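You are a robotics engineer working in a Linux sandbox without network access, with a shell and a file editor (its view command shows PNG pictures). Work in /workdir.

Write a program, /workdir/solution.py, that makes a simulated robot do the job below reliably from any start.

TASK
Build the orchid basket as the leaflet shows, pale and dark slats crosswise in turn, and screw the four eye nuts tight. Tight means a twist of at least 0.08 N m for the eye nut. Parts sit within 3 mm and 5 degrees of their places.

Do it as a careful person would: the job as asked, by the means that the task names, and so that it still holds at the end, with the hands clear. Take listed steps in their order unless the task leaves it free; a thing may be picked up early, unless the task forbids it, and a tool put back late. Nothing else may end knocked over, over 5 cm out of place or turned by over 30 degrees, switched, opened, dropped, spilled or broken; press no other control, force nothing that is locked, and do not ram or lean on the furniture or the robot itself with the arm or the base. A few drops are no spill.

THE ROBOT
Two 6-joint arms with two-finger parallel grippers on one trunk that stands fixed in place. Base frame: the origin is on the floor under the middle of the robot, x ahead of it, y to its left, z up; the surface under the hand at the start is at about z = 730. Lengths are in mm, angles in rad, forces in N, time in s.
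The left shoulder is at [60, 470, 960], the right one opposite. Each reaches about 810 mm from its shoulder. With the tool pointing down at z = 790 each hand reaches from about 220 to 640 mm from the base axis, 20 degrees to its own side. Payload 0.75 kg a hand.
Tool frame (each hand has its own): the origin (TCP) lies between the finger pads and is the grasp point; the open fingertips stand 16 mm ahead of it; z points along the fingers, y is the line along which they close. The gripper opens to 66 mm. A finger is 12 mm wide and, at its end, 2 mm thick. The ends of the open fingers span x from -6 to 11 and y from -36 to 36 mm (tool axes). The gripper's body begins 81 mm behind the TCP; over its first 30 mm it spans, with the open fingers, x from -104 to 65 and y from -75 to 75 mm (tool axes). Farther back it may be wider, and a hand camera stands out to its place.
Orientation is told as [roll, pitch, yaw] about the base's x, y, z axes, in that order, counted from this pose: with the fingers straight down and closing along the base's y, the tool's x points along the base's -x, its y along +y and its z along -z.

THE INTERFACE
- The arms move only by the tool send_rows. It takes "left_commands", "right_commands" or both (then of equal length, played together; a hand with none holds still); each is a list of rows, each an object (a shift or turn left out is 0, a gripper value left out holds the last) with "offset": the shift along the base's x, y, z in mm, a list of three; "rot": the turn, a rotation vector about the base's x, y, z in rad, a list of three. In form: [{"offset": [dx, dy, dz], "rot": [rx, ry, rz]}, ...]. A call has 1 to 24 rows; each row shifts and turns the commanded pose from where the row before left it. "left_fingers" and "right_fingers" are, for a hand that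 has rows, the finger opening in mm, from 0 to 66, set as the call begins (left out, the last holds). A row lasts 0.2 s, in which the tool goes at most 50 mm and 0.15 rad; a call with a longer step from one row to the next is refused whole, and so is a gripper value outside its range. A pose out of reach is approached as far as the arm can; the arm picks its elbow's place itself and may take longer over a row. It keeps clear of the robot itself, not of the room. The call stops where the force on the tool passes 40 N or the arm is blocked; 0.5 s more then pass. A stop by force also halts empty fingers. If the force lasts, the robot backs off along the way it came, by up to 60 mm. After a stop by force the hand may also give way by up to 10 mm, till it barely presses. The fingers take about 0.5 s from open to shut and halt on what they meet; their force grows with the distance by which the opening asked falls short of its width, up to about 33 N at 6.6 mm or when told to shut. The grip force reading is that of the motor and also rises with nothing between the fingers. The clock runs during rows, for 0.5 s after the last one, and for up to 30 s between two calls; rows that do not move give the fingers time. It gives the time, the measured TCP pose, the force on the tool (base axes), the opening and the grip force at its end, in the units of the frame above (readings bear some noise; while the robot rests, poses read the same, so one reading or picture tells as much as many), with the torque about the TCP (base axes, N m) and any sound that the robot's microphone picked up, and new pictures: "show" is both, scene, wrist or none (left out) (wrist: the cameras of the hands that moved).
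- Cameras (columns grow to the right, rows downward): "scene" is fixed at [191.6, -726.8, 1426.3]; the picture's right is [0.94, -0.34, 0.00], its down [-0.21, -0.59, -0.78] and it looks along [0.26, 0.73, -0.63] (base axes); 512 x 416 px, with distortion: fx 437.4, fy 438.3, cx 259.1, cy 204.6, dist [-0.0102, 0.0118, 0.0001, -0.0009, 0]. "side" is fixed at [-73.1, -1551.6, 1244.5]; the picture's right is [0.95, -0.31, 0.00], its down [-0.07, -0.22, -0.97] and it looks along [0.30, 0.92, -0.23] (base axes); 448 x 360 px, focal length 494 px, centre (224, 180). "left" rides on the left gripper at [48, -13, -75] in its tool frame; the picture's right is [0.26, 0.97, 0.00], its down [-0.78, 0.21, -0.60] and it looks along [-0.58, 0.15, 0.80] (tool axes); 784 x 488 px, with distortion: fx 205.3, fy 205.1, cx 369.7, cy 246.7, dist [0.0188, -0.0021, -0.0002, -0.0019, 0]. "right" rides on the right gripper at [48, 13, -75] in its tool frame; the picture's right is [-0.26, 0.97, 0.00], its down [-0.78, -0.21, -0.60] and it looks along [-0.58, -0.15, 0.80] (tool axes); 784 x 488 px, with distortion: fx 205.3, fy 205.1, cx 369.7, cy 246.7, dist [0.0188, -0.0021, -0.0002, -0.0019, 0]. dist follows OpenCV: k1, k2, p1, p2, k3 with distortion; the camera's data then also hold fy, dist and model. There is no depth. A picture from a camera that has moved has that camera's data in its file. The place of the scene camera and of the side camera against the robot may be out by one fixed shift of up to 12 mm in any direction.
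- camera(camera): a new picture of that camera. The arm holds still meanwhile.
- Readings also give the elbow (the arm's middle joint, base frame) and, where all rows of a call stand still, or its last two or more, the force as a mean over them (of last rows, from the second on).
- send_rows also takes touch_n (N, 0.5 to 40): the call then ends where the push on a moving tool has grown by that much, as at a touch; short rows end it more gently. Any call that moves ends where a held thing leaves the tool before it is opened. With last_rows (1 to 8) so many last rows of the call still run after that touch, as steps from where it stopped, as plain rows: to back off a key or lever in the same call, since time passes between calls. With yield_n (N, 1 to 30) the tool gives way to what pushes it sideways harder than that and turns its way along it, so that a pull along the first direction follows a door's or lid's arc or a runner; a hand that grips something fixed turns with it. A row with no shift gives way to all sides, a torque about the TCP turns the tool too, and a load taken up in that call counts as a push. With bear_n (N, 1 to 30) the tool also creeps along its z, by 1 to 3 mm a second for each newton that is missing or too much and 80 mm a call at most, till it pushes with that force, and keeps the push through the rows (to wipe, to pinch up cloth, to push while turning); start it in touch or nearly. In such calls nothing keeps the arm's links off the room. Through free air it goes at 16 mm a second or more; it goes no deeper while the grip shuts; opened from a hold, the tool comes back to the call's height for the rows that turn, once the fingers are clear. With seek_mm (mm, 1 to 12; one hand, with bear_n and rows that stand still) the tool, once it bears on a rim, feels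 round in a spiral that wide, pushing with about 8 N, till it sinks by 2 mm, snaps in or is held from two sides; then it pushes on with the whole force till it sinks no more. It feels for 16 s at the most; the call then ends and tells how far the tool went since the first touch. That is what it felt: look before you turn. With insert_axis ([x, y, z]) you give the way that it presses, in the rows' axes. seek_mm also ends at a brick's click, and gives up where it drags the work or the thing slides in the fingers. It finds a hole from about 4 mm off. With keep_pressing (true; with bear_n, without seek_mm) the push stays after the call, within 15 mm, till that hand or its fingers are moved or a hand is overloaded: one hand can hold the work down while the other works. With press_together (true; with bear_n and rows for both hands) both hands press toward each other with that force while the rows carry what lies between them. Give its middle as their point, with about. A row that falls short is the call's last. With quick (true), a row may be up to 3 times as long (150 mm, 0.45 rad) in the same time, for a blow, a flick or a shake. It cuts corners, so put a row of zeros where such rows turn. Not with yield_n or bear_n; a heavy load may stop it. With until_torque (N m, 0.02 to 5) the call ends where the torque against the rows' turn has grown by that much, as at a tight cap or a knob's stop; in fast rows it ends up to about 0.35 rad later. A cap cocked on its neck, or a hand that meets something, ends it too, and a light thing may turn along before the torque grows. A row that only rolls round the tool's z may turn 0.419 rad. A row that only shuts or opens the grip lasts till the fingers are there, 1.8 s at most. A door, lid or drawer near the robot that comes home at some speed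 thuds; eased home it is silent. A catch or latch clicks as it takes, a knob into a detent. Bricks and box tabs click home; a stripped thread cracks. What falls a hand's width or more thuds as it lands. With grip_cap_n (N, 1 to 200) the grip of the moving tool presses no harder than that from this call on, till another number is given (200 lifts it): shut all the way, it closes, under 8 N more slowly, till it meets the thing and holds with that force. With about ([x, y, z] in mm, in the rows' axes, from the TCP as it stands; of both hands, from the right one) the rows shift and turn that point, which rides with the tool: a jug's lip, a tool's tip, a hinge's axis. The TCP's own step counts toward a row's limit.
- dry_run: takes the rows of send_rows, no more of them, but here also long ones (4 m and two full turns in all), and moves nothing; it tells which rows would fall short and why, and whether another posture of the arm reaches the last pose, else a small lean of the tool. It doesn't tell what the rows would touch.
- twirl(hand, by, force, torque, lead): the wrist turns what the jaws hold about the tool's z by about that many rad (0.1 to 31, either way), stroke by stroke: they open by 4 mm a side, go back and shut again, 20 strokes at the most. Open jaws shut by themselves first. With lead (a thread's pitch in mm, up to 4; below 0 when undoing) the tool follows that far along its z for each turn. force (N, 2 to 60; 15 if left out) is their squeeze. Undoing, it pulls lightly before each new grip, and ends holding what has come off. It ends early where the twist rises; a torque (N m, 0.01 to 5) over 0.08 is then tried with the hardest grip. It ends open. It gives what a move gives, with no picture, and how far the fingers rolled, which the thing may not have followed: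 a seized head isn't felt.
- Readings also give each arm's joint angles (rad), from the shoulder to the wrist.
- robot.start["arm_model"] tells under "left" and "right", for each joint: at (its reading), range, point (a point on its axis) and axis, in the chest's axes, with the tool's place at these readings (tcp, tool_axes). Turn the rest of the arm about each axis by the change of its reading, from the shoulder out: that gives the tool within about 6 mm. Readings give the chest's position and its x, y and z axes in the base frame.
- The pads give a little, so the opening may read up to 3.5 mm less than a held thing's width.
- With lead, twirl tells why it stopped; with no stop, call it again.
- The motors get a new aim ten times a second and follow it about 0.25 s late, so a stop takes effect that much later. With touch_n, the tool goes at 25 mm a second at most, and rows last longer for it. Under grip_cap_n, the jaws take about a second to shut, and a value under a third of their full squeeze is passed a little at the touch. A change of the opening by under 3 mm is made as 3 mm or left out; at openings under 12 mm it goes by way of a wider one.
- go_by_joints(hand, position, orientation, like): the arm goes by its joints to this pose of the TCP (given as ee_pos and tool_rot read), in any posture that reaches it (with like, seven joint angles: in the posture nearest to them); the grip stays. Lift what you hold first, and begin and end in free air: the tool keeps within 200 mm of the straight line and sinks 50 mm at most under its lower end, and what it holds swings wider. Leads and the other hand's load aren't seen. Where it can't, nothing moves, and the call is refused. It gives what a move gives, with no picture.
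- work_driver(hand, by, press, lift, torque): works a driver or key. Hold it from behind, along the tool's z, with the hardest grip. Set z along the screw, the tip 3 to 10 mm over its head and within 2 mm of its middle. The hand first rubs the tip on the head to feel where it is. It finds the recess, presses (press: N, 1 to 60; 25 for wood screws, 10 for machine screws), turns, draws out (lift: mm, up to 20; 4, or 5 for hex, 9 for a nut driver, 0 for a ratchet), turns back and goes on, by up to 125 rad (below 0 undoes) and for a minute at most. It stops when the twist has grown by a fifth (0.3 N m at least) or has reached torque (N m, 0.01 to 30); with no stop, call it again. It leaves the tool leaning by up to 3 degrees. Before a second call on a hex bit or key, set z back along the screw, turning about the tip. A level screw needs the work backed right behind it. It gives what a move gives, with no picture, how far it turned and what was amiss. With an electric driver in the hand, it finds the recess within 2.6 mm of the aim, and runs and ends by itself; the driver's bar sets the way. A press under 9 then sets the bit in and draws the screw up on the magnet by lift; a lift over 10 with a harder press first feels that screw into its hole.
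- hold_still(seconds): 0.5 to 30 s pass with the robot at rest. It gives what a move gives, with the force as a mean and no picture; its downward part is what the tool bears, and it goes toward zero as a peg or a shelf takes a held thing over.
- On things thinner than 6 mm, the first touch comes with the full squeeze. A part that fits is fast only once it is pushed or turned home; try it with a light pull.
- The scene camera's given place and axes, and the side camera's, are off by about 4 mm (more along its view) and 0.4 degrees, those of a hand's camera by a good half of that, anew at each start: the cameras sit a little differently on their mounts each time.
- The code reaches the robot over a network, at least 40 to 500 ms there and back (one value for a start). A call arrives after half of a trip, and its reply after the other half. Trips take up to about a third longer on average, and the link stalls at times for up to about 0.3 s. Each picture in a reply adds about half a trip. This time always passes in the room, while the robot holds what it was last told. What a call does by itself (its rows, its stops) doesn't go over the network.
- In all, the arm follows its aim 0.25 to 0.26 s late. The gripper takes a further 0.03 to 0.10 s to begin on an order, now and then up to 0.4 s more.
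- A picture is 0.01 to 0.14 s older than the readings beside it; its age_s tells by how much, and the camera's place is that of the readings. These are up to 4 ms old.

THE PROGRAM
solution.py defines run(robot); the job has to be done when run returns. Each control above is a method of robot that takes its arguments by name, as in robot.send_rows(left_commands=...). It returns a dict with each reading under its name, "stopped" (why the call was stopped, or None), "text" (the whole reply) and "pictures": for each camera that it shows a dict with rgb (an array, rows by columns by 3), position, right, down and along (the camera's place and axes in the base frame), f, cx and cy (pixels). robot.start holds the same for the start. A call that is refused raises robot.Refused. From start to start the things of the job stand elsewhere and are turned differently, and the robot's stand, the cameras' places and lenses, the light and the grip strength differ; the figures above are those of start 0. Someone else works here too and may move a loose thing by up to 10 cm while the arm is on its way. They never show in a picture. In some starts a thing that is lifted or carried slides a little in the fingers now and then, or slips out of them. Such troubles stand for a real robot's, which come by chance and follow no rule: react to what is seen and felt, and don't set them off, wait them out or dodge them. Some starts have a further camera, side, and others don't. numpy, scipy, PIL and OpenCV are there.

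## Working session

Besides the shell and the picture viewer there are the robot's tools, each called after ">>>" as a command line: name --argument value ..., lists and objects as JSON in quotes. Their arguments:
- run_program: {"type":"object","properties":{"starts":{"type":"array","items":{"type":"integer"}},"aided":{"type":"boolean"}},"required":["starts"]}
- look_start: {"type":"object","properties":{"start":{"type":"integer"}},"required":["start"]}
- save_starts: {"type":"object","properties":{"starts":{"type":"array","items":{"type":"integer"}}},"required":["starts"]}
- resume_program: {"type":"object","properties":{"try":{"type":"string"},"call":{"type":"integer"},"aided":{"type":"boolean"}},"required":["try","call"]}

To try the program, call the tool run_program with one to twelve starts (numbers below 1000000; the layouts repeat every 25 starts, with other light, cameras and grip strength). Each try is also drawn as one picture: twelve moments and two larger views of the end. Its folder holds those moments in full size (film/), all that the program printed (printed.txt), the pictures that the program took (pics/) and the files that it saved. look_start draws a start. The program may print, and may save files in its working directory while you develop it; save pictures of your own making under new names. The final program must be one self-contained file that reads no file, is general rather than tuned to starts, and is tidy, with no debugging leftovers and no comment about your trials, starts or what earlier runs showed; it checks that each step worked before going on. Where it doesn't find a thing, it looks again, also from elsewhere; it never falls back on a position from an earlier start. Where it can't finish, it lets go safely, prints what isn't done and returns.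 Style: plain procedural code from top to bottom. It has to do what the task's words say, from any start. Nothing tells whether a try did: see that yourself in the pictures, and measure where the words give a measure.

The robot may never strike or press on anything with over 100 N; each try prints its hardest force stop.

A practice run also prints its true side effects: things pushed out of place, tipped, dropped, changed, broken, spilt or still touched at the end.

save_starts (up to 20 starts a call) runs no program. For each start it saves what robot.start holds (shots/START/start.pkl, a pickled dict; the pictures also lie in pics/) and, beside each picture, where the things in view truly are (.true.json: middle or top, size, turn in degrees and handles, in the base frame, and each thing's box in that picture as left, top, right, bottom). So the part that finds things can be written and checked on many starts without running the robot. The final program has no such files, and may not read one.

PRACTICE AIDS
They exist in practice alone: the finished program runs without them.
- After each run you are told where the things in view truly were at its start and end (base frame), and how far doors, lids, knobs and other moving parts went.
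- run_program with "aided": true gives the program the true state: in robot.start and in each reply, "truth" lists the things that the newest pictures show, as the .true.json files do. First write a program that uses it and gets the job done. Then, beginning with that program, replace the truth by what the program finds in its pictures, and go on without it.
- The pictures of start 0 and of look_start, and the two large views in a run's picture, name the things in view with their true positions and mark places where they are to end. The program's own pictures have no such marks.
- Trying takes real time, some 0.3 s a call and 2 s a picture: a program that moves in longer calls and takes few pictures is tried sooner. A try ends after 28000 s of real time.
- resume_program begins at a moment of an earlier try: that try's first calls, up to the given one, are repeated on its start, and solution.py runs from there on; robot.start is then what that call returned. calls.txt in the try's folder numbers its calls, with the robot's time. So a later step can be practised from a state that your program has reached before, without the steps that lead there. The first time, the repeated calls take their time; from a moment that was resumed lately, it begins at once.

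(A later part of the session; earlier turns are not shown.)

```bash
cd /workdir; cat src/p1_core.py src/p1b_move.py src/p6_job.py
```

```text
"""Builds the orchid basket and screws its four eye nuts tight.

Both hand cameras survey the mat, and its texture serves to calibrate the arms.
The base is set where the left hand reaches all of it; the right hand passes the
far parts over. Lengths are in mm, angles in rad, poses are 4 x 4 matrices.
"""
from itertools import islice, product
from types import SimpleNamespace

import cv2
import numpy as np
from scipy.optimize import least_squares
from scipy.spatial import cKDTree
from scipy.spatial.transform import Rotation

HANDS = ('left', 'right')
SHOULDER = {'left': np.array([60., 470, 960]), 'right': np.array([60., -470, 960])}
JOINT_SIGN = {'left': np.array([-1, 1, 1, -1, 1, -1]), 'right': np.ones(6)}
UPPER_ARM, FOREARM, HAND, ELBOW_BEND = 305.94, 300., 200., 0.1974
DOWN = np.diag([-1., 1, -1, 1])
MAT_Z = 739.

W = SimpleNamespace()


class Trouble(Exception):
    """A step did not work."""


# ---------------------------------------------------------------- geometry

def rot(x=0., y=0., z=0.):
    T = np.eye(4)
    T[:3, :3] = cv2.Rodrigues(np.array([x, y, z], float))[0]
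    return T


def shift(x=0., y=0., z=0.):
    T = np.eye(4)
    T[:3, 3] = x, y, z
    return T


def lying(x, y, z, yaw):
    return shift(x, y, z) @ rot(z=yaw)


def inv(T):
    out = np.eye(4)
    out[:3, :3] = T[:3, :3].T
    out[:3, 3] = -T[:3, :3].T @ T[:3, 3]
    return out


def apply(T, points):
    return np.asarray(points, float) @ T[:3, :3].T + T[:3, 3]


def turn_of(T):
    return Rotation.from_matrix(T[:3, :3]).as_rotvec()


def yaw_of(T):
    return np.arctan2(T[1, 0], T[0, 0])


def wrap(angle, period=2 * np.pi):
    return (angle + period / 2) % period - period / 2


def norm(v):
    return np.linalg.norm(v, axis=-1)


def is_near(T, other, distance, angle):
    return norm(T[:3, 3] - other[:3, 3]) < distance and norm(turn_of(inv(T) @ other)) < angle


# ---------------------------------------------------------------- arm model

def forward(hand, q):
    return (shift(*SHOULDER[hand]) @ rot(z=q[0]) @ rot(y=q[1] + ELBOW_BEND) @ shift(z=UPPER_ARM)
            @ rot(y=q[2] - ELBOW_BEND) @ shift(z=FOREARM) @ rot(z=q[3]) @ rot(y=q[4]) @ rot(z=q[5])
            @ shift(z=HAND))


def inverse(hand, T):
    wrist = T[:3, 3] - HAND * T[:3, 2] - SHOULDER[hand]
    d = min(norm(wrist), UPPER_ARM + FOREARM - 0.1)
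    heading = np.arctan2(wrist[1], wrist[0])
    lift = (np.arctan2(np.hypot(wrist[0], wrist[1]), wrist[2]) - ELBOW_BEND
            - np.arccos((UPPER_ARM ** 2 + d * d - FOREARM ** 2) / (2 * UPPER_ARM * d)))
    elbow = ELBOW_BEND + np.arccos((d * d - UPPER_ARM ** 2 - FOREARM ** 2) / (2 * UPPER_ARM * FOREARM))
    rest = rot(y=-lift - elbow) @ rot(z=-heading) @ T
    roll = wrap(np.arctan2(rest[1, 2], rest[0, 2]), np.pi)
    rest = rot(z=-roll) @ rest
    return np.array([heading, lift, elbow, roll, np.arctan2(rest[0, 2], rest[2, 2]),
                     np.arctan2(rest[1, 0], rest[1, 1])])


def read_pose(hand):
    T = shift(*W.reply[hand + '_ee_pos'])
    T[:3, :3] = Rotation.from_euler('xyz', W.reply[hand + '_tool_rot']).as_matrix() @ DOWN[:3, :3]
    return T


def read_joints(hand):
    return np.delete(W.reply[hand + '_joint angles'], 2) * JOINT_SIGN[hand]


def correction(hand, q, errors):
    """Takes a pose as read to the true one; errors are six joint offsets and a shift."""
    return shift(*errors[6:9]) @ forward(hand, q + errors[:6]) @ inv(forward(hand, q))


def tool(hand):
    return correction(hand, read_joints(hand), W.errors[hand]) @ read_pose(hand)


def joints_for(hand, T):
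    """The joint readings at which the tool truly stands at T."""
    errors = W.errors[hand]
    return inverse(hand, shift(*-errors[6:9]) @ T) - errors[:6]


# ---------------------------------------------------------------- moving

STRETCH = 587.
FRICTION = np.array([0.003, 0.021, 0.006, 0.003, 0.005, 0.003])
RUN_UP = np.array([0.01, -0.057, -0.02, -0.012, 0.026, 0.02])


def hand_pose(x, y, z, yaw=0., lean=0.):
    """Fingers down, the camera's side facing away from yaw; a lean swings the fingertips toward yaw."""
    return lying(x, y, z, yaw) @ rot(y=-lean) @ DOWN


def reachable(hand, T, spare=0.):
    wrist = T[:3, 3] - HAND * T[:3, 2] - SHOULDER[hand]
    if norm(wrist) > STRETCH - 2 * spare or norm(wrist[:2]) < 170 + 2 * spare:
        return False
    q, spare = joints_for(hand, T), 0.01 * spare
    return q[1] < 1.2 - spare and abs(q[3]) < 1.35 - spare and 0.3 + spare < q[4] < 2.1 - spare and abs(q[5]) < 2.97 - spare


def send(hand, path, fingers=None, **options):
    """Plays commanded poses, one a row; tells whether all were played."""
    if fingers is not None:
        options[hand + '_fingers'] = float(fingers)
    show = options.pop('show', None)
    for first in range(0, len(path), 24):
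        rows = []
        for T in path[first:first + 24]:
            last, W.command[hand] = W.command[hand], T
            rows.append({'offset': (T[:3, 3] - last[:3, 3]).tolist(), 'rot': turn_of(T @ inv(last)).tolist()})
        if show and first + 24 >= len(path):
            options['show'] = show
        W.reply = W.robot.send_rows(**{hand + '_commands': rows}, **options)
        W.calls += 1  #D
        if W.reply['stopped']:
            print('STOP', W.calls, W.reply['stopped'])  #D
            W.command[hand] = read_pose(hand)
            return False
        if W.reply.get('sound') or W.reply.get('sounds'): print('SOUND', W.reply.get('sound'), W.reply.get('sounds'))  #D
    return True


def between(hand, start, end, speed):
    """Poses along the straight line, eased at both ends, with the wrist rolling within its range."""
    rolls = [inverse(hand, T)[5] for T in (start, end)]
    a, b = (T @ rot(z=-roll) for T, roll in zip((start, end), rolls))
    swing, way = turn_of(b @ inv(a)), end[:3, 3] - start[:3, 3]
    count = int(max(norm(way) / speed, (norm(swing) + abs(rolls[1] - rolls[0])) / 0.12) * 1.2) + 1
    pace = np.minimum(np.minimum(np.arange(count) + 0.6, np.arange(count)[::-1] + 0.6) / min(2.5, 0.15 * count + 0.5), 1)
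    path = []
    for share in np.cumsum(pace) / pace.sum():
        T = rot(*swing * share) @ a @ rot(z=rolls[0] + (rolls[1] - rolls[0]) * share)
        T[:3, 3] = start[:3, 3] + way * share
        path.append(T)
    return path


def sag(q):
    """How far gravity pulls the joints off their command."""
    forearm = np.sin(q[1] + q[2])
    return np.array([0, 0.024 * np.sin(q[1] + ELBOW_BEND) + 0.011 * forearm, 0.008 * forearm, 0, 0, 0])


def go(hand, *poses, speed=40, rest=1, **options):
    """Moves the tool through these true poses, with the joints' friction allowed for."""
    path, now = [], read_joints(hand)
    for T in poses:
        q = joints_for(hand, T)
        W.lag[hand] = np.clip(W.lag[hand] + q - now, -FRICTION, FRICTION)
        path += between(hand, path[-1] if path else W.command[hand], forward(hand, q - sag(q) + W.lag[hand]), speed)
        now = q
    if not send(hand, path + path[-1:] * rest, **options):
        raise Trouble('a move was stopped')
    print('  go', hand, T[:3, 3], q, tool(hand)[:3, 3] - T[:3, 3])  #D
    if norm(tool(hand)[:3, 3] - T[:3, 3]) > 35:
        raise Trouble('a move fell short')


def hop(hand, q):
    """A short move by the joints to these commanded angles, which repeats far better than rows do."""
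    T = forward(hand, q)
    angles = Rotation.from_matrix(T[:3, :3] @ DOWN[:3, :3]).as_euler('xyz')
    try:
        W.reply = W.robot.go_by_joints(hand=hand, position=T[:3, 3].tolist(), orientation=angles.tolist(),
                                       like=np.insert(q * JOINT_SIGN[hand], 2, 0).tolist())
    except W.robot.Refused:
        print('hop refused')  #D
        return send(hand, between(hand, W.command[hand], T, 10) + [T])
    W.calls += 1  #D
    if W.reply['stopped']: print('STOP hop', W.calls, W.reply['stopped'])  #D
    W.command[hand] = read_pose(hand) if W.reply['stopped'] else T
    return not W.reply['stopped']


def stay(hand):
    """Makes the commanded pose known again after a stop."""
    hop(hand, read_joints(hand) - sag(read_joints(hand)))
    W.lag[hand] = np.zeros(6)


def step_to(hand, T, detour=0):
    """A short move on from where the tool has settled."""
    q = joints_for(hand, T)
    if abs(q[5]) > 3.02:
        raise Trouble('the wrist is at its limit')
    W.lag[hand] = -FRICTION * np.sign(RUN_UP)
    if not hop(hand, q - sag(q) + W.lag[hand] + W.trim[hand] + detour):
        raise Trouble('a move was stopped')


def settle(hand, T, tolerance, points=((0, 0, 0),)):
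    """Brings these points of the tool over their places at T, always by the same run-up from above."""
    for attempt in range(7):
        step_to(hand, T, RUN_UP)
        step_to(hand, T)
        gap = apply(tool(hand), points) - apply(T, points)
        error = inverse(hand, read_pose(hand)) - joints_for(hand, T)
        print('  settle', gap.ravel(), error * 1000)  #D
        if np.abs(gap).max() > (9 if attempt else 16):
            raise Trouble('the hand is held off its place')
        if norm(gap[:, :2]).max() < tolerance * (1 + 0.2 * attempt) and np.abs(gap[:, 2]).max() < 1 + tolerance:
            break
        W.trim[hand] = np.clip(W.trim[hand] - error * (0.6 if attempt else 0.9), -0.03, 0.03)


def set_fingers(hand, width):
    for _ in range(2):
        if send(hand, [W.command[hand]] * 2, fingers=width):
            return
        stay(hand)
    raise Trouble('the fingers are held up')


def look(hand, *poses, **options):
    """Goes through the poses, comes to rest and takes a picture."""
    if poses:
        go(hand, *poses, rest=4, show='wrist', **options)
    if not poses or hand not in (W.reply.get('pictures') or {}):
        W.reply = {**W.reply, **W.robot.camera(camera=hand)}
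        W.calls += 1  #D
    if W.held and W.held.hand == hand:
        W.held.thing.pose = tool(hand) @ W.held.grip
    keep(hand)  #D
    return make_view(hand, W.reply['pictures'][hand], read_joints(hand))


# ---------------------------------------------------------------- the job

SURVEY = ((330, 420, 960, 0.0, 0.0), (490, 400, 930, 0.2, 0.25), (420, 330, 920, 1.3, -0.3), (400, 260, 970, -1.7, 0.1),
          (480, 170, 960, -0.3, 0.3), (400, 60, 960, -0.9, 0.15), (300, 110, 990, 0.1, -0.1))


def begin(robot):
    W.robot, W.reply = robot, robot.start
    W.calls = W.shots = 0  #D
    W.errors = {hand: np.zeros(15) for hand in HANDS}
    W.cast = {hand: (0, 0) for hand in HANDS}
    W.command = {hand: read_pose(hand) for hand in HANDS}
    W.lag = {hand: np.zeros(6) for hand in HANDS}
    W.trim = {hand: np.zeros(6) for hand in HANDS}
    W.built, W.turns, W.tight, W.things, W.vain = [], {}, [], [], []
    W.held = W.mat = W.base = W.site = None
    W.calibrated, W.setbacks, W.best = False, 0, 0


def survey():
    views = []
    for hand in HANDS:
        park(hand)
    for hand in HANDS[::-1]:
        views += [look(hand, mirrored(hand, *place), fingers=66) for place in SURVEY[::-1]]
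        go(hand, mirrored(hand, *PARKED))
    return views


def is_sited():
    return bool(W.built) or is_workable(W.base) and not is_propped(base_thing())


def take_stock():
    """Looks the whole mat over and finds how far the basket has got and where all loose parts are."""
    views = survey()
    if not W.calibrated:
        W.calibrated = calibrate(views) < 0.8
        if not W.calibrated:
            raise Trouble('the cameras do not agree')
        find_mat(views)
    W.things = []
    find_basket(views)
    if len(W.built) < len(SEATS):
        seat = SEATS[len(W.built)]
        gaps, met = seat_gaps(nearest_views(views, W.base @ seat.pose), seat)
        if met > 0.5 and np.abs(gaps).max() < 5:
            W.built.append(seat)
    else:
        for rod in set(range(4)) - set(W.tight):
            met = find_nut_on(views, rod)[1]
            print('rod', rod, met)  #D
            if met > 0.45:
                W.turns.setdefault(rod, FREE_TURNING)
            else:
                W.turns.pop(rod, None)
    find_things(views)
    if not is_sited():
        choose_site()


def bring_or_use(kind, use):
    """Uses a thing of this kind if the left hand can take it as it lies, else moves one to where it can."""
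    things = sorted((t for t in W.things if t.kind == kind), key=lambda t: (needs_turning(t), t.pose[1, 3]))
    if not things:
        raise Trouble('a part is missing')
    if kind != 'nut' and W.setbacks < 4:
        things = [t for t in things if not needs_turning(t)] or things
    things = things[W.setbacks // 2 % len(things):] + things[:W.setbacks // 2 % len(things)]
    for thing in (t for t in things if not is_propped(t) and not is_covered(t)):
        grasps = islice(usable('left', thing.pose, working_grasps(thing), obstacles(thing), 2), 2)
        for grasp in sorted(grasps, key=lambda grasp: abs(joints_for('left', thing.pose @ grasp.tool)[5])):
            if not needs_turning(thing):
                return use(thing, grasp)
            plan = (plan_standing if kind == 'nut' else plan_tipping)(thing, grasp)
            if plan:
                return pick('left', thing, grasp) and put(*plan, 44 if kind == 'nut' else 20)
    move = plan_any(things[::-1])
    if not move:
        raise Trouble('no part of the kind needed can be taken')
    move_thing(*move)


def clear_site():
    things, propped = in_the_way(W.site), is_propped(base_thing())
    move = plan_any(things) if things else plan_base_move()
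    if not move:
        raise Trouble('the site cannot be cleared')
    move_thing(*move)
    if propped and not things:
        take_stock()


def next_step():
    if is_sited():
        W.site = W.base
    freeing = plan_any([t for t in W.things if is_propped(t)])
    clearing = not freeing and is_sited() and plan_any(in_the_way(W.base))
    if freeing:
        move_thing(*freeing)
        take_stock()
    elif clearing:
        move_thing(*clearing)
    elif not is_sited():
        clear_site()
    elif len(W.built) < len(SEATS):
        bring_or_use(SEATS[len(W.built)].kind, fit_slat)
    elif len(W.turns) > len(W.tight):
        tighten(min(set(W.turns) - set(W.tight)))
    else:
        bring_or_use('nut', start_nut)


def withdraw():
    """Puts back what a hand still holds, and parks both hands."""
    for hand in HANDS:
        stay(hand)
        W.trim[hand] = np.zeros(6)
        width = W.reply[hand + '_grip_width']
        if W.held and W.held.hand == hand:
            if width > 2.5:
                put_back()
            width, W.held = W.held.grasp.width, None
        if tool(hand)[2, 3] < 930:
            set_fingers(hand, max(width, 24))
            go(hand, shift(z=40) @ tool(hand), speed=15)
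        if read_joints(hand)[4] < 0:
            hop(hand, joints_for(hand, mirrored(hand, *PARKED)))


def progress():
    return len(W.built) + len(W.turns) + len(W.tight)


def work_on():
    """Starts afresh from what is to be seen, and goes on till the job is done or a step fails."""
    withdraw()
    take_stock()
    idle = 0
    while len(W.tight) < len(RODS):
        next_step()
        idle += 1
        if progress() > W.best:
            W.best, W.setbacks, W.vain, idle = progress(), 0, [], 0
        if idle > 12:
            raise Trouble('the parts cannot be brought within reach')


def clear_hands():
    for _ in range(3):
        try:
            withdraw()
            for hand in HANDS:
                park(hand)
            return True
        except (Trouble, W.robot.Refused):
            continue
    return False


def run(robot):
    begin(robot)
    reason = None
    while len(W.tight) < len(RODS) and W.setbacks < 12:
        try:
            work_on()
        except (Trouble, robot.Refused, ValueError, IndexError, cv2.error) as trouble:
            W.setbacks, reason = W.setbacks + 1, trouble
            print('TROUBLE', trouble, W.calls, '' if isinstance(trouble, Trouble) else __import__('traceback').format_exc())  #D
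            if W.setbacks % 6 == 0:
                W.vain = []
    if not clear_hands():
        print('Not done: the hands could not be parked.')
    if len(W.tight) < len(RODS):
        print(f'Not done: {len(SEATS) - len(W.built)} slats are not in place and '
              f'{len(RODS) - len(W.tight)} eye nuts are not tight, as {reason}.')
    else:
        print('Done: the basket is built and its four eye nuts are tight.')
```

```bash
cd /workdir; cat src/p4_plan.py
```

```text
# ---------------------------------------------------------------- keeping clear

BODY = np.array([[-29., -79, -129, 29, 79, -77], [-108, -26, -154, -16, 26, -81], [16, -32, -104, 71, 32, -64],
                 [-45, -45, -250, 45, 45, -125]])
FINGER = np.array([[-3., 0, 10, 9, 4.6, 16], [-4, 0, 4, 11, 6.2, 10], [-8, 0, -20, 20, 12.7, 4], [-12, 0, -81, 22, 29, -20]])
EXTENT = {'pale': np.r_[-SLAT, SLAT], 'dark': np.r_[-SLAT, SLAT], 'base': np.array([-90., -80, 0, 90, 80, 14]),
          'nut': np.array([-13.4, -8.1, 0, 13.4, 8.1, 34.4])}
ROBOT_EDGE = np.array([[165, y, z, 12] for y in range(-600, 601, 20) for z in (770, 805, 842)]
                      + [[120, side * y, z, 45] for side in (-1, 1) for y in (420, 470, 520) for z in (890, 940)], float)
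SLAT_BEADS = np.array([[x, 0, 1, 8] for x in np.linspace(-84, 84, 29)])
MARKS = {'pale': SLAT_BEADS[::2, :3], 'dark': SLAT_BEADS[::2, :3], 'nut': [[0, 0, 3], [-8, 0, 21], [8, 0, 21], [0, 0, 29]]}
ROD_BEADS = np.array([[x, y, z, 2.5] for x, y, _ in RODS for z in np.arange(ROD_TOP - 2.5, 14, -8)])


def placed(T, beads):
    return np.c_[apply(T, beads[:, :3]), beads[:, 3]]


def beads_of(thing):
    if thing.kind == 'base':
        return basket_beads(thing.pose, W.built)
    return placed(thing.pose, nut_beads()[::3] if thing.kind == 'nut' else SLAT_BEADS)


def basket_beads(pose, built):
    nuts = [placed(shift(*RODS[n][:2], ROD_TOP), np.array([[0., 0, z, 14] for z in (5, 21)])) for n in W.turns]
    return placed(pose, np.concatenate([ROD_BEADS] + nuts + [placed(b.pose, SLAT_BEADS) for b in BASE[:2] + built]))


def obstacles(*but):
    """Everything that a hand must miss, as balls (x, y, z, radius)."""
    parts = [t for t in W.things if not any(t is other for other in but)]
    if not any(other.kind == 'base' for other in but):
        parts.append(base_thing())
    return np.concatenate([beads_of(t) for t in parts] + [ROBOT_EDGE])


def corners(T, boxes):
    picks = np.array([[i, j, k] for i in (0, 3) for j in (1, 4) for k in (2, 5)])
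    return apply(T, boxes[:, picks].reshape(-1, 3))


def overhang(thing):
    """How far a thing lies under the edge of the robot's stand."""
    return max(0, 186 - corners(thing.pose, EXTENT[thing.kind][None])[:, 0].min())


def gap_to(T, boxes, beads):
    points = apply(inv(T), beads[:, :3])[:, None]
    outside = np.maximum(np.maximum(boxes[:, :3] - points, points - boxes[:, 3:]), 0)
    return (np.sqrt((outside ** 2).sum(2).min(1)) - beads[:, 3]).min(initial=99)


def is_covered(thing):
    """Tells whether another part rests on this one."""
    return any(gap_to(shift(z=12) @ thing.pose, EXTENT[thing.kind][None], beads_of(t)) < -3
               for t in W.things + [base_thing()] if is_propped(t) and t.pose[2, 3] > thing.pose[2, 3] - 6 * (t.kind == 'base'))


def is_clear(hand, T, width, beads, spare=0.):
    """Tells whether the hand can stand at T: in reach, off the mat, off these balls and within the workplace."""
    if not reachable(hand, T, spare):
        return False
    x, y, z = apply(inv(W.mat), corners(T, BODY)).T
    if z.min() < 2 or (x - 0.35 * z).max() > MAT[0] + 40 or np.maximum(y, -y - z).max() > MAT[1] + 125:
        return False
    finger = FINGER + np.array([0, 1, 0, 0, 1, 0]) * width / 2
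    boxes = np.concatenate([BODY, finger, finger[:, [0, 4, 2, 3, 1, 5]] * [1, -1, 1, 1, -1, 1]])
    return gap_to(T, boxes, beads[norm(beads[:, :3] - T[:3, 3] + 80 * T[:3, 2]) < 210]) > 1.5 + spare / 2


def can_work(hand, T, width, beads, spare=0.):
    """Tells whether the hand can come straight down to T."""
    return all(is_clear(hand, shift(z=z) @ T, width, beads, spare) for z in (0, 18, 45))


def raised(hand, T, z, upright=False):
    """The pose lifted to this height and drawn toward the shoulder as far as need be."""
    T = shift(z=max(0, z - T[2, 3])) @ T
    if upright:
        T[:3, :3] = Rotation.align_vectors([[0, 0, -1]], [T[:3, 2]])[0].as_matrix() @ T[:3, :3]
    inward = (SHOULDER[hand] - T[:3, 3]) * [1, 1, 0]
    steps = [shift(*inward / norm(inward) * step) @ T for step in range(0, 200, 10)]
    return next((step for step in steps if reachable(hand, step)), T)


def way_to(hand, start, end, width, beads, load=None):
    """Poses that lead from start to end over all obstacles, as low as can be; load is a kind and its pose in the tool."""
    def passable(T, margin):
        gaps = np.array([T[:3, 3] - start[:3, 3], T[:3, 3] - end[:3, 3]])
        if any(is_near(T, other, 6, 0.15) for other in (start, end)):
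            return True
        wider = beads + [0, 0, 0, min(margin, 0.4 * norm(gaps[:, :2]).min())]
        if not is_clear(hand, T, width, wider, -2):
            return False
        return not load or (corners(T @ load[1], EXTENT[load[0]][None])[:, 2].min() > MAT_Z + 8
                            and gap_to(T @ load[1], EXTENT[load[0]][None], wider) > min(4, snug - 2))

    snug = load and min(gap_to(shift(z=z) @ T @ load[1], EXTENT[load[0]][None], beads) for T in (start, end) for z in (0, 30, 60))
    heights = [max(start[2, 3], end[2, 3])] + [z for z in (850, 905, 935, 965) if z > max(start[2, 3], end[2, 3])]
    for margin, detour, z, upright in product((12, 6, 1), (False, True), heights, (False, True)):
        poses = [raised(hand, T, z, flag) for T, flag in ((start, False), (start, upright), (end, upright), (end, False))]
        if detour:
            poses[2:2] = [raised(hand, shift(x=max(0, 370 - T[0, 3])) @ T, z) for T in poses[1:3]]
        poses = [T for T, before in zip(poses + [end], [start] + poses) if not np.allclose(T, before)]
        if all(passable(T, margin) for a, b in zip([start] + poses, poses) for T in between(hand, a, b, 14)):
            return poses or [end]
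    return None


# ---------------------------------------------------------------- choosing grasps and places

SLAT_GRIP = shift(-27, 0, 11) @ DOWN
COLLAR_GRIP = shift(z=18) @ DOWN
TURN_UP = ((-0.68, 0.93), (0.78, -0.8))
TIP_OVER = 0.92


def pinch(thing, point, yaw, lean, roll, size, width, lowest):
    """A grasp with the pads on this point of the thing and the lowest fingertip at this height.

    Its tool is where the hand comes to, its hold where the hand is once the pads have squared the thing."""
    T = rot(z=yaw) @ rot(x=roll) @ rot(y=-lean) @ DOWN
    pose = resting(thing)
    pad, point = np.array([3 + 3 * np.sin(lean), 0, 16]), apply(pose, point)
    tips = apply(T, [[x, y, 16] - pad for x in (-3, 9) for y in (-width / 2, width / 2)])
    pad[2] -= (point[2] + tips[:, 2].min() - lowest) / -T[2, 2]
    T[:3, 3] = point - T[:3, :3] @ pad
    square = shift(*point) @ rot(z=yaw) @ rot(x=-roll) @ rot(z=-yaw) @ shift(*-point) @ T
    return SimpleNamespace(tool=inv(pose) @ T, hold=inv(pose) @ square, size=size, width=width, lean=lean)


def grip_at(G, size, width):
    return SimpleNamespace(tool=G, hold=G, size=size, width=width, lean=0.)


def needs_turning(thing):
    """Tells whether a nut is yet to be stood up, or a slat to be tipped off its side."""
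    return not standing(thing.pose) if thing.kind == 'nut' else on_side(thing.pose)


def working_grasps(thing):
    """The grasps with which a thing can be fitted, or be turned the right way up."""
    flips = (0, np.pi)
    if thing.kind == 'nut' and needs_turning(thing):
        yaw = np.arctan2(thing.pose[1, 2], thing.pose[0, 2])
        return [pinch(thing, [0, 0, RING_CENTRE], yaw + turn + np.pi * (lean > 0), lean, 0, 26.8, 40, MAT_Z - 0.5)
                for turn in (0, -0.1, 0.1) for lean, _ in TURN_UP]
    if thing.kind == 'nut':
        return [grip_at(rot(z=flip + np.pi / 10) @ COLLAR_GRIP, 2 * COLLAR_RADIUS, 32) for flip in flips]
    if needs_turning(thing):
        return [pinch(thing, [-24 * np.cos(flip), 0, 0], yaw_of(thing.pose) + flip, 0, 0, 14, 26, MAT_Z + 9) for flip in flips]
    return [grip_at(rot(z=flip) @ shift(x=along) @ SLAT_GRIP, 16, width) for width in (30, 24) for along in (0, -8, 6) for flip in flips]


def carrying_grasps(thing):
    """All grasps by which a thing can be moved, the plainest first."""
    T, leans, flips = resting(thing), (0, -0.3, 0.3, -0.55, 0.55, -0.68, 0.78), (0, np.pi)
    if thing.kind == 'base':
        ways = [(abs(lean) + abs(turn), (rod + [0, 0, ROD_TOP - 16], yaw_of(T) + np.arctan2(rod[0], -rod[1]) + turn + flip, lean, 0, 5, 24,
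                                        MAT_Z + ROD_TOP - 30)) for rod in RODS for turn in (0, -0.8, 0.8, 1.57) for lean in leans[:3] for flip in flips]
    elif thing.kind != 'nut':
        size = 2 * SLAT[2 if on_side(T) else 1]
        ways = [(abs(lean) + 2 * abs(roll) + abs(x) / 150 - width / 60, ([x, 0, 0], yaw_of(T) + flip, lean, roll, size, width, MAT_Z + 2 - 6 * abs(roll)))
                for x in (0, -27, 27, -55, 55) for lean in leans for roll in (0, -0.15, 0.15, -0.3, 0.3, -0.48, 0.48) for flip in flips for width in (30, 23)]
    elif standing(T):
        ways = [(abs(lean) + turn, ([0, 0, RING_CENTRE], yaw_of(T) + turn + flip, lean, 0, size, size + 16, MAT_Z + 12))
                for turn, size in ((0, 5.8), (np.pi / 2, 26.8)) for lean in leans for flip in flips]
    else:
        yaw = np.arctan2(T[1, 2], T[0, 2])
        ways = [(abs(lean) + abs(turn) / 3 - room / 40, ([0, 0, along], yaw + turn + flip, lean, 0, size, size + room, MAT_Z - 0.5))
                for turn, along, size in [(np.pi / 2, 16.5, 34.4)] + [(turn, 21, 26.8) for turn in (0, -0.3, 0.3, -0.6, 0.6)]
                for lean in leans for flip in flips for room in (14, 8)]
    return [pinch(thing, *way) for _, way in sorted(ways, key=lambda way: way[0])]


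def usable(hand, pose, grasps, beads, spare=0.):
    """Those of the grasps that the hand can come to, and that have not come to nothing twice."""
    return (grasp for grasp in grasps if can_work(hand, pose @ grasp.tool, grasp.width, beads, spare)
            and sum(h == hand and is_near(T, pose @ grasp.tool, 12, 0.4) for h, T in W.vain) < 2)


def room_from(site, kind, spots):
    """By how much a thing, given by spots along it, keeps off the room that the basket needs at this site."""
    spots = apply(inv(site), spots)[..., :2]
    return np.minimum(np.abs(spots).max(-1).min(-1) - SLAT[0] - (24 if kind == 'nut' else 14), np.abs(spots.mean(-2)).max(-1) - 145)


def free_places(thing, beads, yaws):
    """Poses on the mat, with room around them and off the building site, the nearest first."""
    x, y, yaw = (a.ravel() for a in np.meshgrid(np.arange(10 - MAT[0], MAT[0], 12), np.arange(10 - MAT[1], MAT[1], 12), yaws))
    own = np.r_[apply(inv(W.mat), thing.pose[:3, 3])[:2], yaws[0]] + np.outer(np.arange(-80, 81, 4), [np.cos(yaws[0]), np.sin(yaws[0]), 0])
    x, y, yaw = np.c_[np.array([x, y, yaw]), own.T]
    tilt = rot(z=-yaws[0]) @ inv(W.mat) @ resting(thing)
    tilt[:2, 3] = 0
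    marks = apply(tilt, MARKS[thing.kind])
    c, s = np.cos(yaw)[:, None], np.sin(yaw)[:, None]
    spots = np.stack([x[:, None] + c * marks[:, 0] - s * marks[:, 1], y[:, None] + s * marks[:, 0] + c * marks[:, 1]], -1)
    borne = spots if thing.kind == 'nut' else spots[:, 5:-5]
    good = (np.abs(borne) < MAT - (22 if thing.kind == 'nut' else 5)).all((1, 2))
    spots = apply(W.mat, np.dstack([spots, np.zeros(spots.shape[:2])]))
    good &= (room_from(W.site, thing.kind, spots) > 8) & (room_from(W.base, thing.kind, spots) > 8)
    room = np.zeros(len(good))
    room[good] = cKDTree(beads[:, :2]).query(spots[good][..., :2])[0].min(1)
    merit = 15 * np.minimum(room, 34)
    if thing.kind == 'nut':
        merit += 3 * np.minimum(np.minimum(room_from(W.site, 'nut', spots) + 24, (MAT - np.abs(np.c_[x, y])).min(1)), 90)
    order = np.argsort(norm(spots.mean(1) - thing.pose[:3, 3]) + 20 * np.abs(wrap(yaw - yaws[0])) - merit)
    return [W.mat @ lying(x[n], y[n], 0, yaw[n]) @ tilt for n in order if room[n] > 23]


def heading(thing):
    way = thing.pose[:, 2] if thing.kind == 'nut' and not standing(thing.pose) else thing.pose[:, 0]
    return np.arctan2(way[1], way[0]) - yaw_of(W.mat)


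def plan_move(thing, goals=('work', 'hand', 'any')):
    """A hand, a grasp and a new place: at best one from which the left hand can use the thing."""
    beads = obstacles(thing)
    rest = [t for t in W.things if thing.kind == 'nut' and t.kind != 'nut']
    later = np.concatenate([obstacles(thing, *rest, base_thing()), basket_beads(W.site, SEATS)])
    grasps = carrying_grasps(thing)
    holds = [(hand, grasp) for hand in HANDS if not is_covered(thing) for grasp in islice(usable(hand, thing.pose, grasps, beads), 10)]
    places = free_places(thing, beads, np.r_[heading(thing), np.arange(8) * np.pi / 4]) if holds else []
    for goal in goals:
        takers, next_grasps = {'work': (HANDS[:1], working_grasps(thing)[:2]), 'hand': (HANDS, grasps[:2]), 'any': (HANDS, grasps[:40])}[goal]
        for place in places:
            fitting = [(hand, grasp) for hand, grasp in holds if reachable(hand, place @ grasp.hold, 2)]
            if fitting and any(next(usable(hand, place, next_grasps, later, 5), None) for hand in takers):
                for hand, grasp in fitting:
                    if can_work(hand, place @ grasp.hold, grasp.width, beads, 2):
                        print('plan', goal, thing.kind, thing.pose[:2, 3], place[:2, 3])  #D
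                        return hand, grasp, place
    return None


def plan_standing(nut, grasp):
    """Where the left hand, leaning the other way, can set a nut that it holds so on its collar."""
    held, lean = inv(grasp.tool), dict(TURN_UP)[grasp.lean]
    beads, upright = obstacles(nut), SimpleNamespace(kind='nut', pose=shift(*nut.pose[:2, 3], MAT_Z))
    balls = placed(hand_pose(0, 0, 0, 0, lean) @ held, nut_beads())
    foot, drop = (hand_pose(0, 0, 0, 0, lean) @ held)[:2, 3], (balls[:, 2] - balls[:, 3]).min()
    for place in free_places(upright, beads, np.arange(12) * np.pi / 6):
        T = place @ hand_pose(*-foot, -drop, 0, lean)
        stood = place @ rot(z=np.pi / 2)
        if (reachable('left', T, 12) and can_work('left', T, 44, beads, 3)
                and next(usable('left', stood, working_grasps(upright), beads, 6), None)):
            return T, stood
    return None


def plan_tipping(slat, grasp):
    """Where the left hand, rolled over, can set a slat that it holds so on one edge, for it to fall on its face."""
    beads = obstacles(slat)
    for place, side in product(free_places(slat, beads, np.r_[heading(slat), np.arange(8) * np.pi / 4]), (1, -1)):
        flat = SimpleNamespace(kind=slat.kind, pose=lying(*place[:2, 3], MAT_Z + SLAT[2], yaw_of(place)))
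        T = shift(z=SLAT[1] * (np.cos(TIP_OVER) - 1) + SLAT[2] * np.sin(TIP_OVER) - 1) @ place @ rot(x=side * TIP_OVER) @ grasp.hold
        if (reachable('left', T, 12) and can_work('left', T, grasp.width, beads, 4) and is_clear('left', T @ shift(z=-25), grasp.width, beads, 4)
                and next(usable('left', flat.pose, working_grasps(flat)[:2], beads, 6), None)):
            return T, flat.pose
    return None


def in_the_way(site):
    """The loose things that must go before the basket can stand at this site."""
    return [t for t in W.things if room_from(site, t.kind, apply(t.pose, MARKS[t.kind])) < 0]


def is_workable(site, spare=0.):
    rods = apply(site, RODS)
    distances = norm(rods[:, :2] - SHOULDER['left'][:2])
    return (distances.max() < 560 - 3 * spare and distances.min() > 200 + 3 * spare and rods[:, 0].min() > 205 + spare
            and site[1, 3] > 130 + 5 * spare
            and (np.abs(apply(inv(W.mat), rods)[:, :2]) < MAT + 3 - spare).all())


def plan_any(things):
    """One of these things, and a plan to move it."""
    for goals in (['work'], ['hand', 'any']):
        for thing in things:
            plan = plan_move(thing, goals)
            if plan:
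                return thing, plan
    return None


def plan_base_move():
    """The base as a thing, and a plan to carry it by one of its rods to the site."""
    base = base_thing()
    beads = obstacles(base)
    places = sorted((W.site @ rot(z=n * np.pi / 2) for n in range(4)), key=lambda T: norm(turn_of(inv(W.base) @ T)))
    return next(((base, ('left', grasp, place)) for grasp in usable('left', base.pose, carrying_grasps(base), beads, 2)
                 for place in places if can_work('left', place @ grasp.tool, grasp.width, beads, 4)), None)


def can_clear_site():
    """Tries the clearing of the site out in thought."""
    real, W.things = W.things, [SimpleNamespace(kind=t.kind, pose=t.pose) for t in W.things]
    for _ in in_the_way(W.site):
        move = plan_any(in_the_way(W.site))
        if not move:
            break
        move[0].pose = move[1][2]
    cleared = not in_the_way(W.site) and plan_base_move()
    W.things = real
    return cleared


def choose_site():
    """Sets W.site to a place within the left hand's reach for which few things must be moved."""
    def cost(site):
        return (len(in_the_way(site)) + abs(norm(site[:2, 3] - SHOULDER['left'][:2]) - 380) / 150
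                + site[0, 3] / 30 + max(0, 270 - site[1, 3]) / 50)

    sites = [W.mat @ shift(x, y) for x in np.arange(82 - MAT[0], MAT[0], 10) for y in np.arange(0, MAT[1], 11)]
    sites = sorted((site for site in sites if is_workable(site, 6)), key=cost)
    while sites:
        W.site = sites[0]
        print('site', W.site[:2, 3], len(in_the_way(W.site)))  #D
        if can_clear_site():
            return
        sites = [site for site in sites if norm(site[:2, 3] - W.site[:2, 3]) > 20]
    raise Trouble('the mat has no room for the basket')
```

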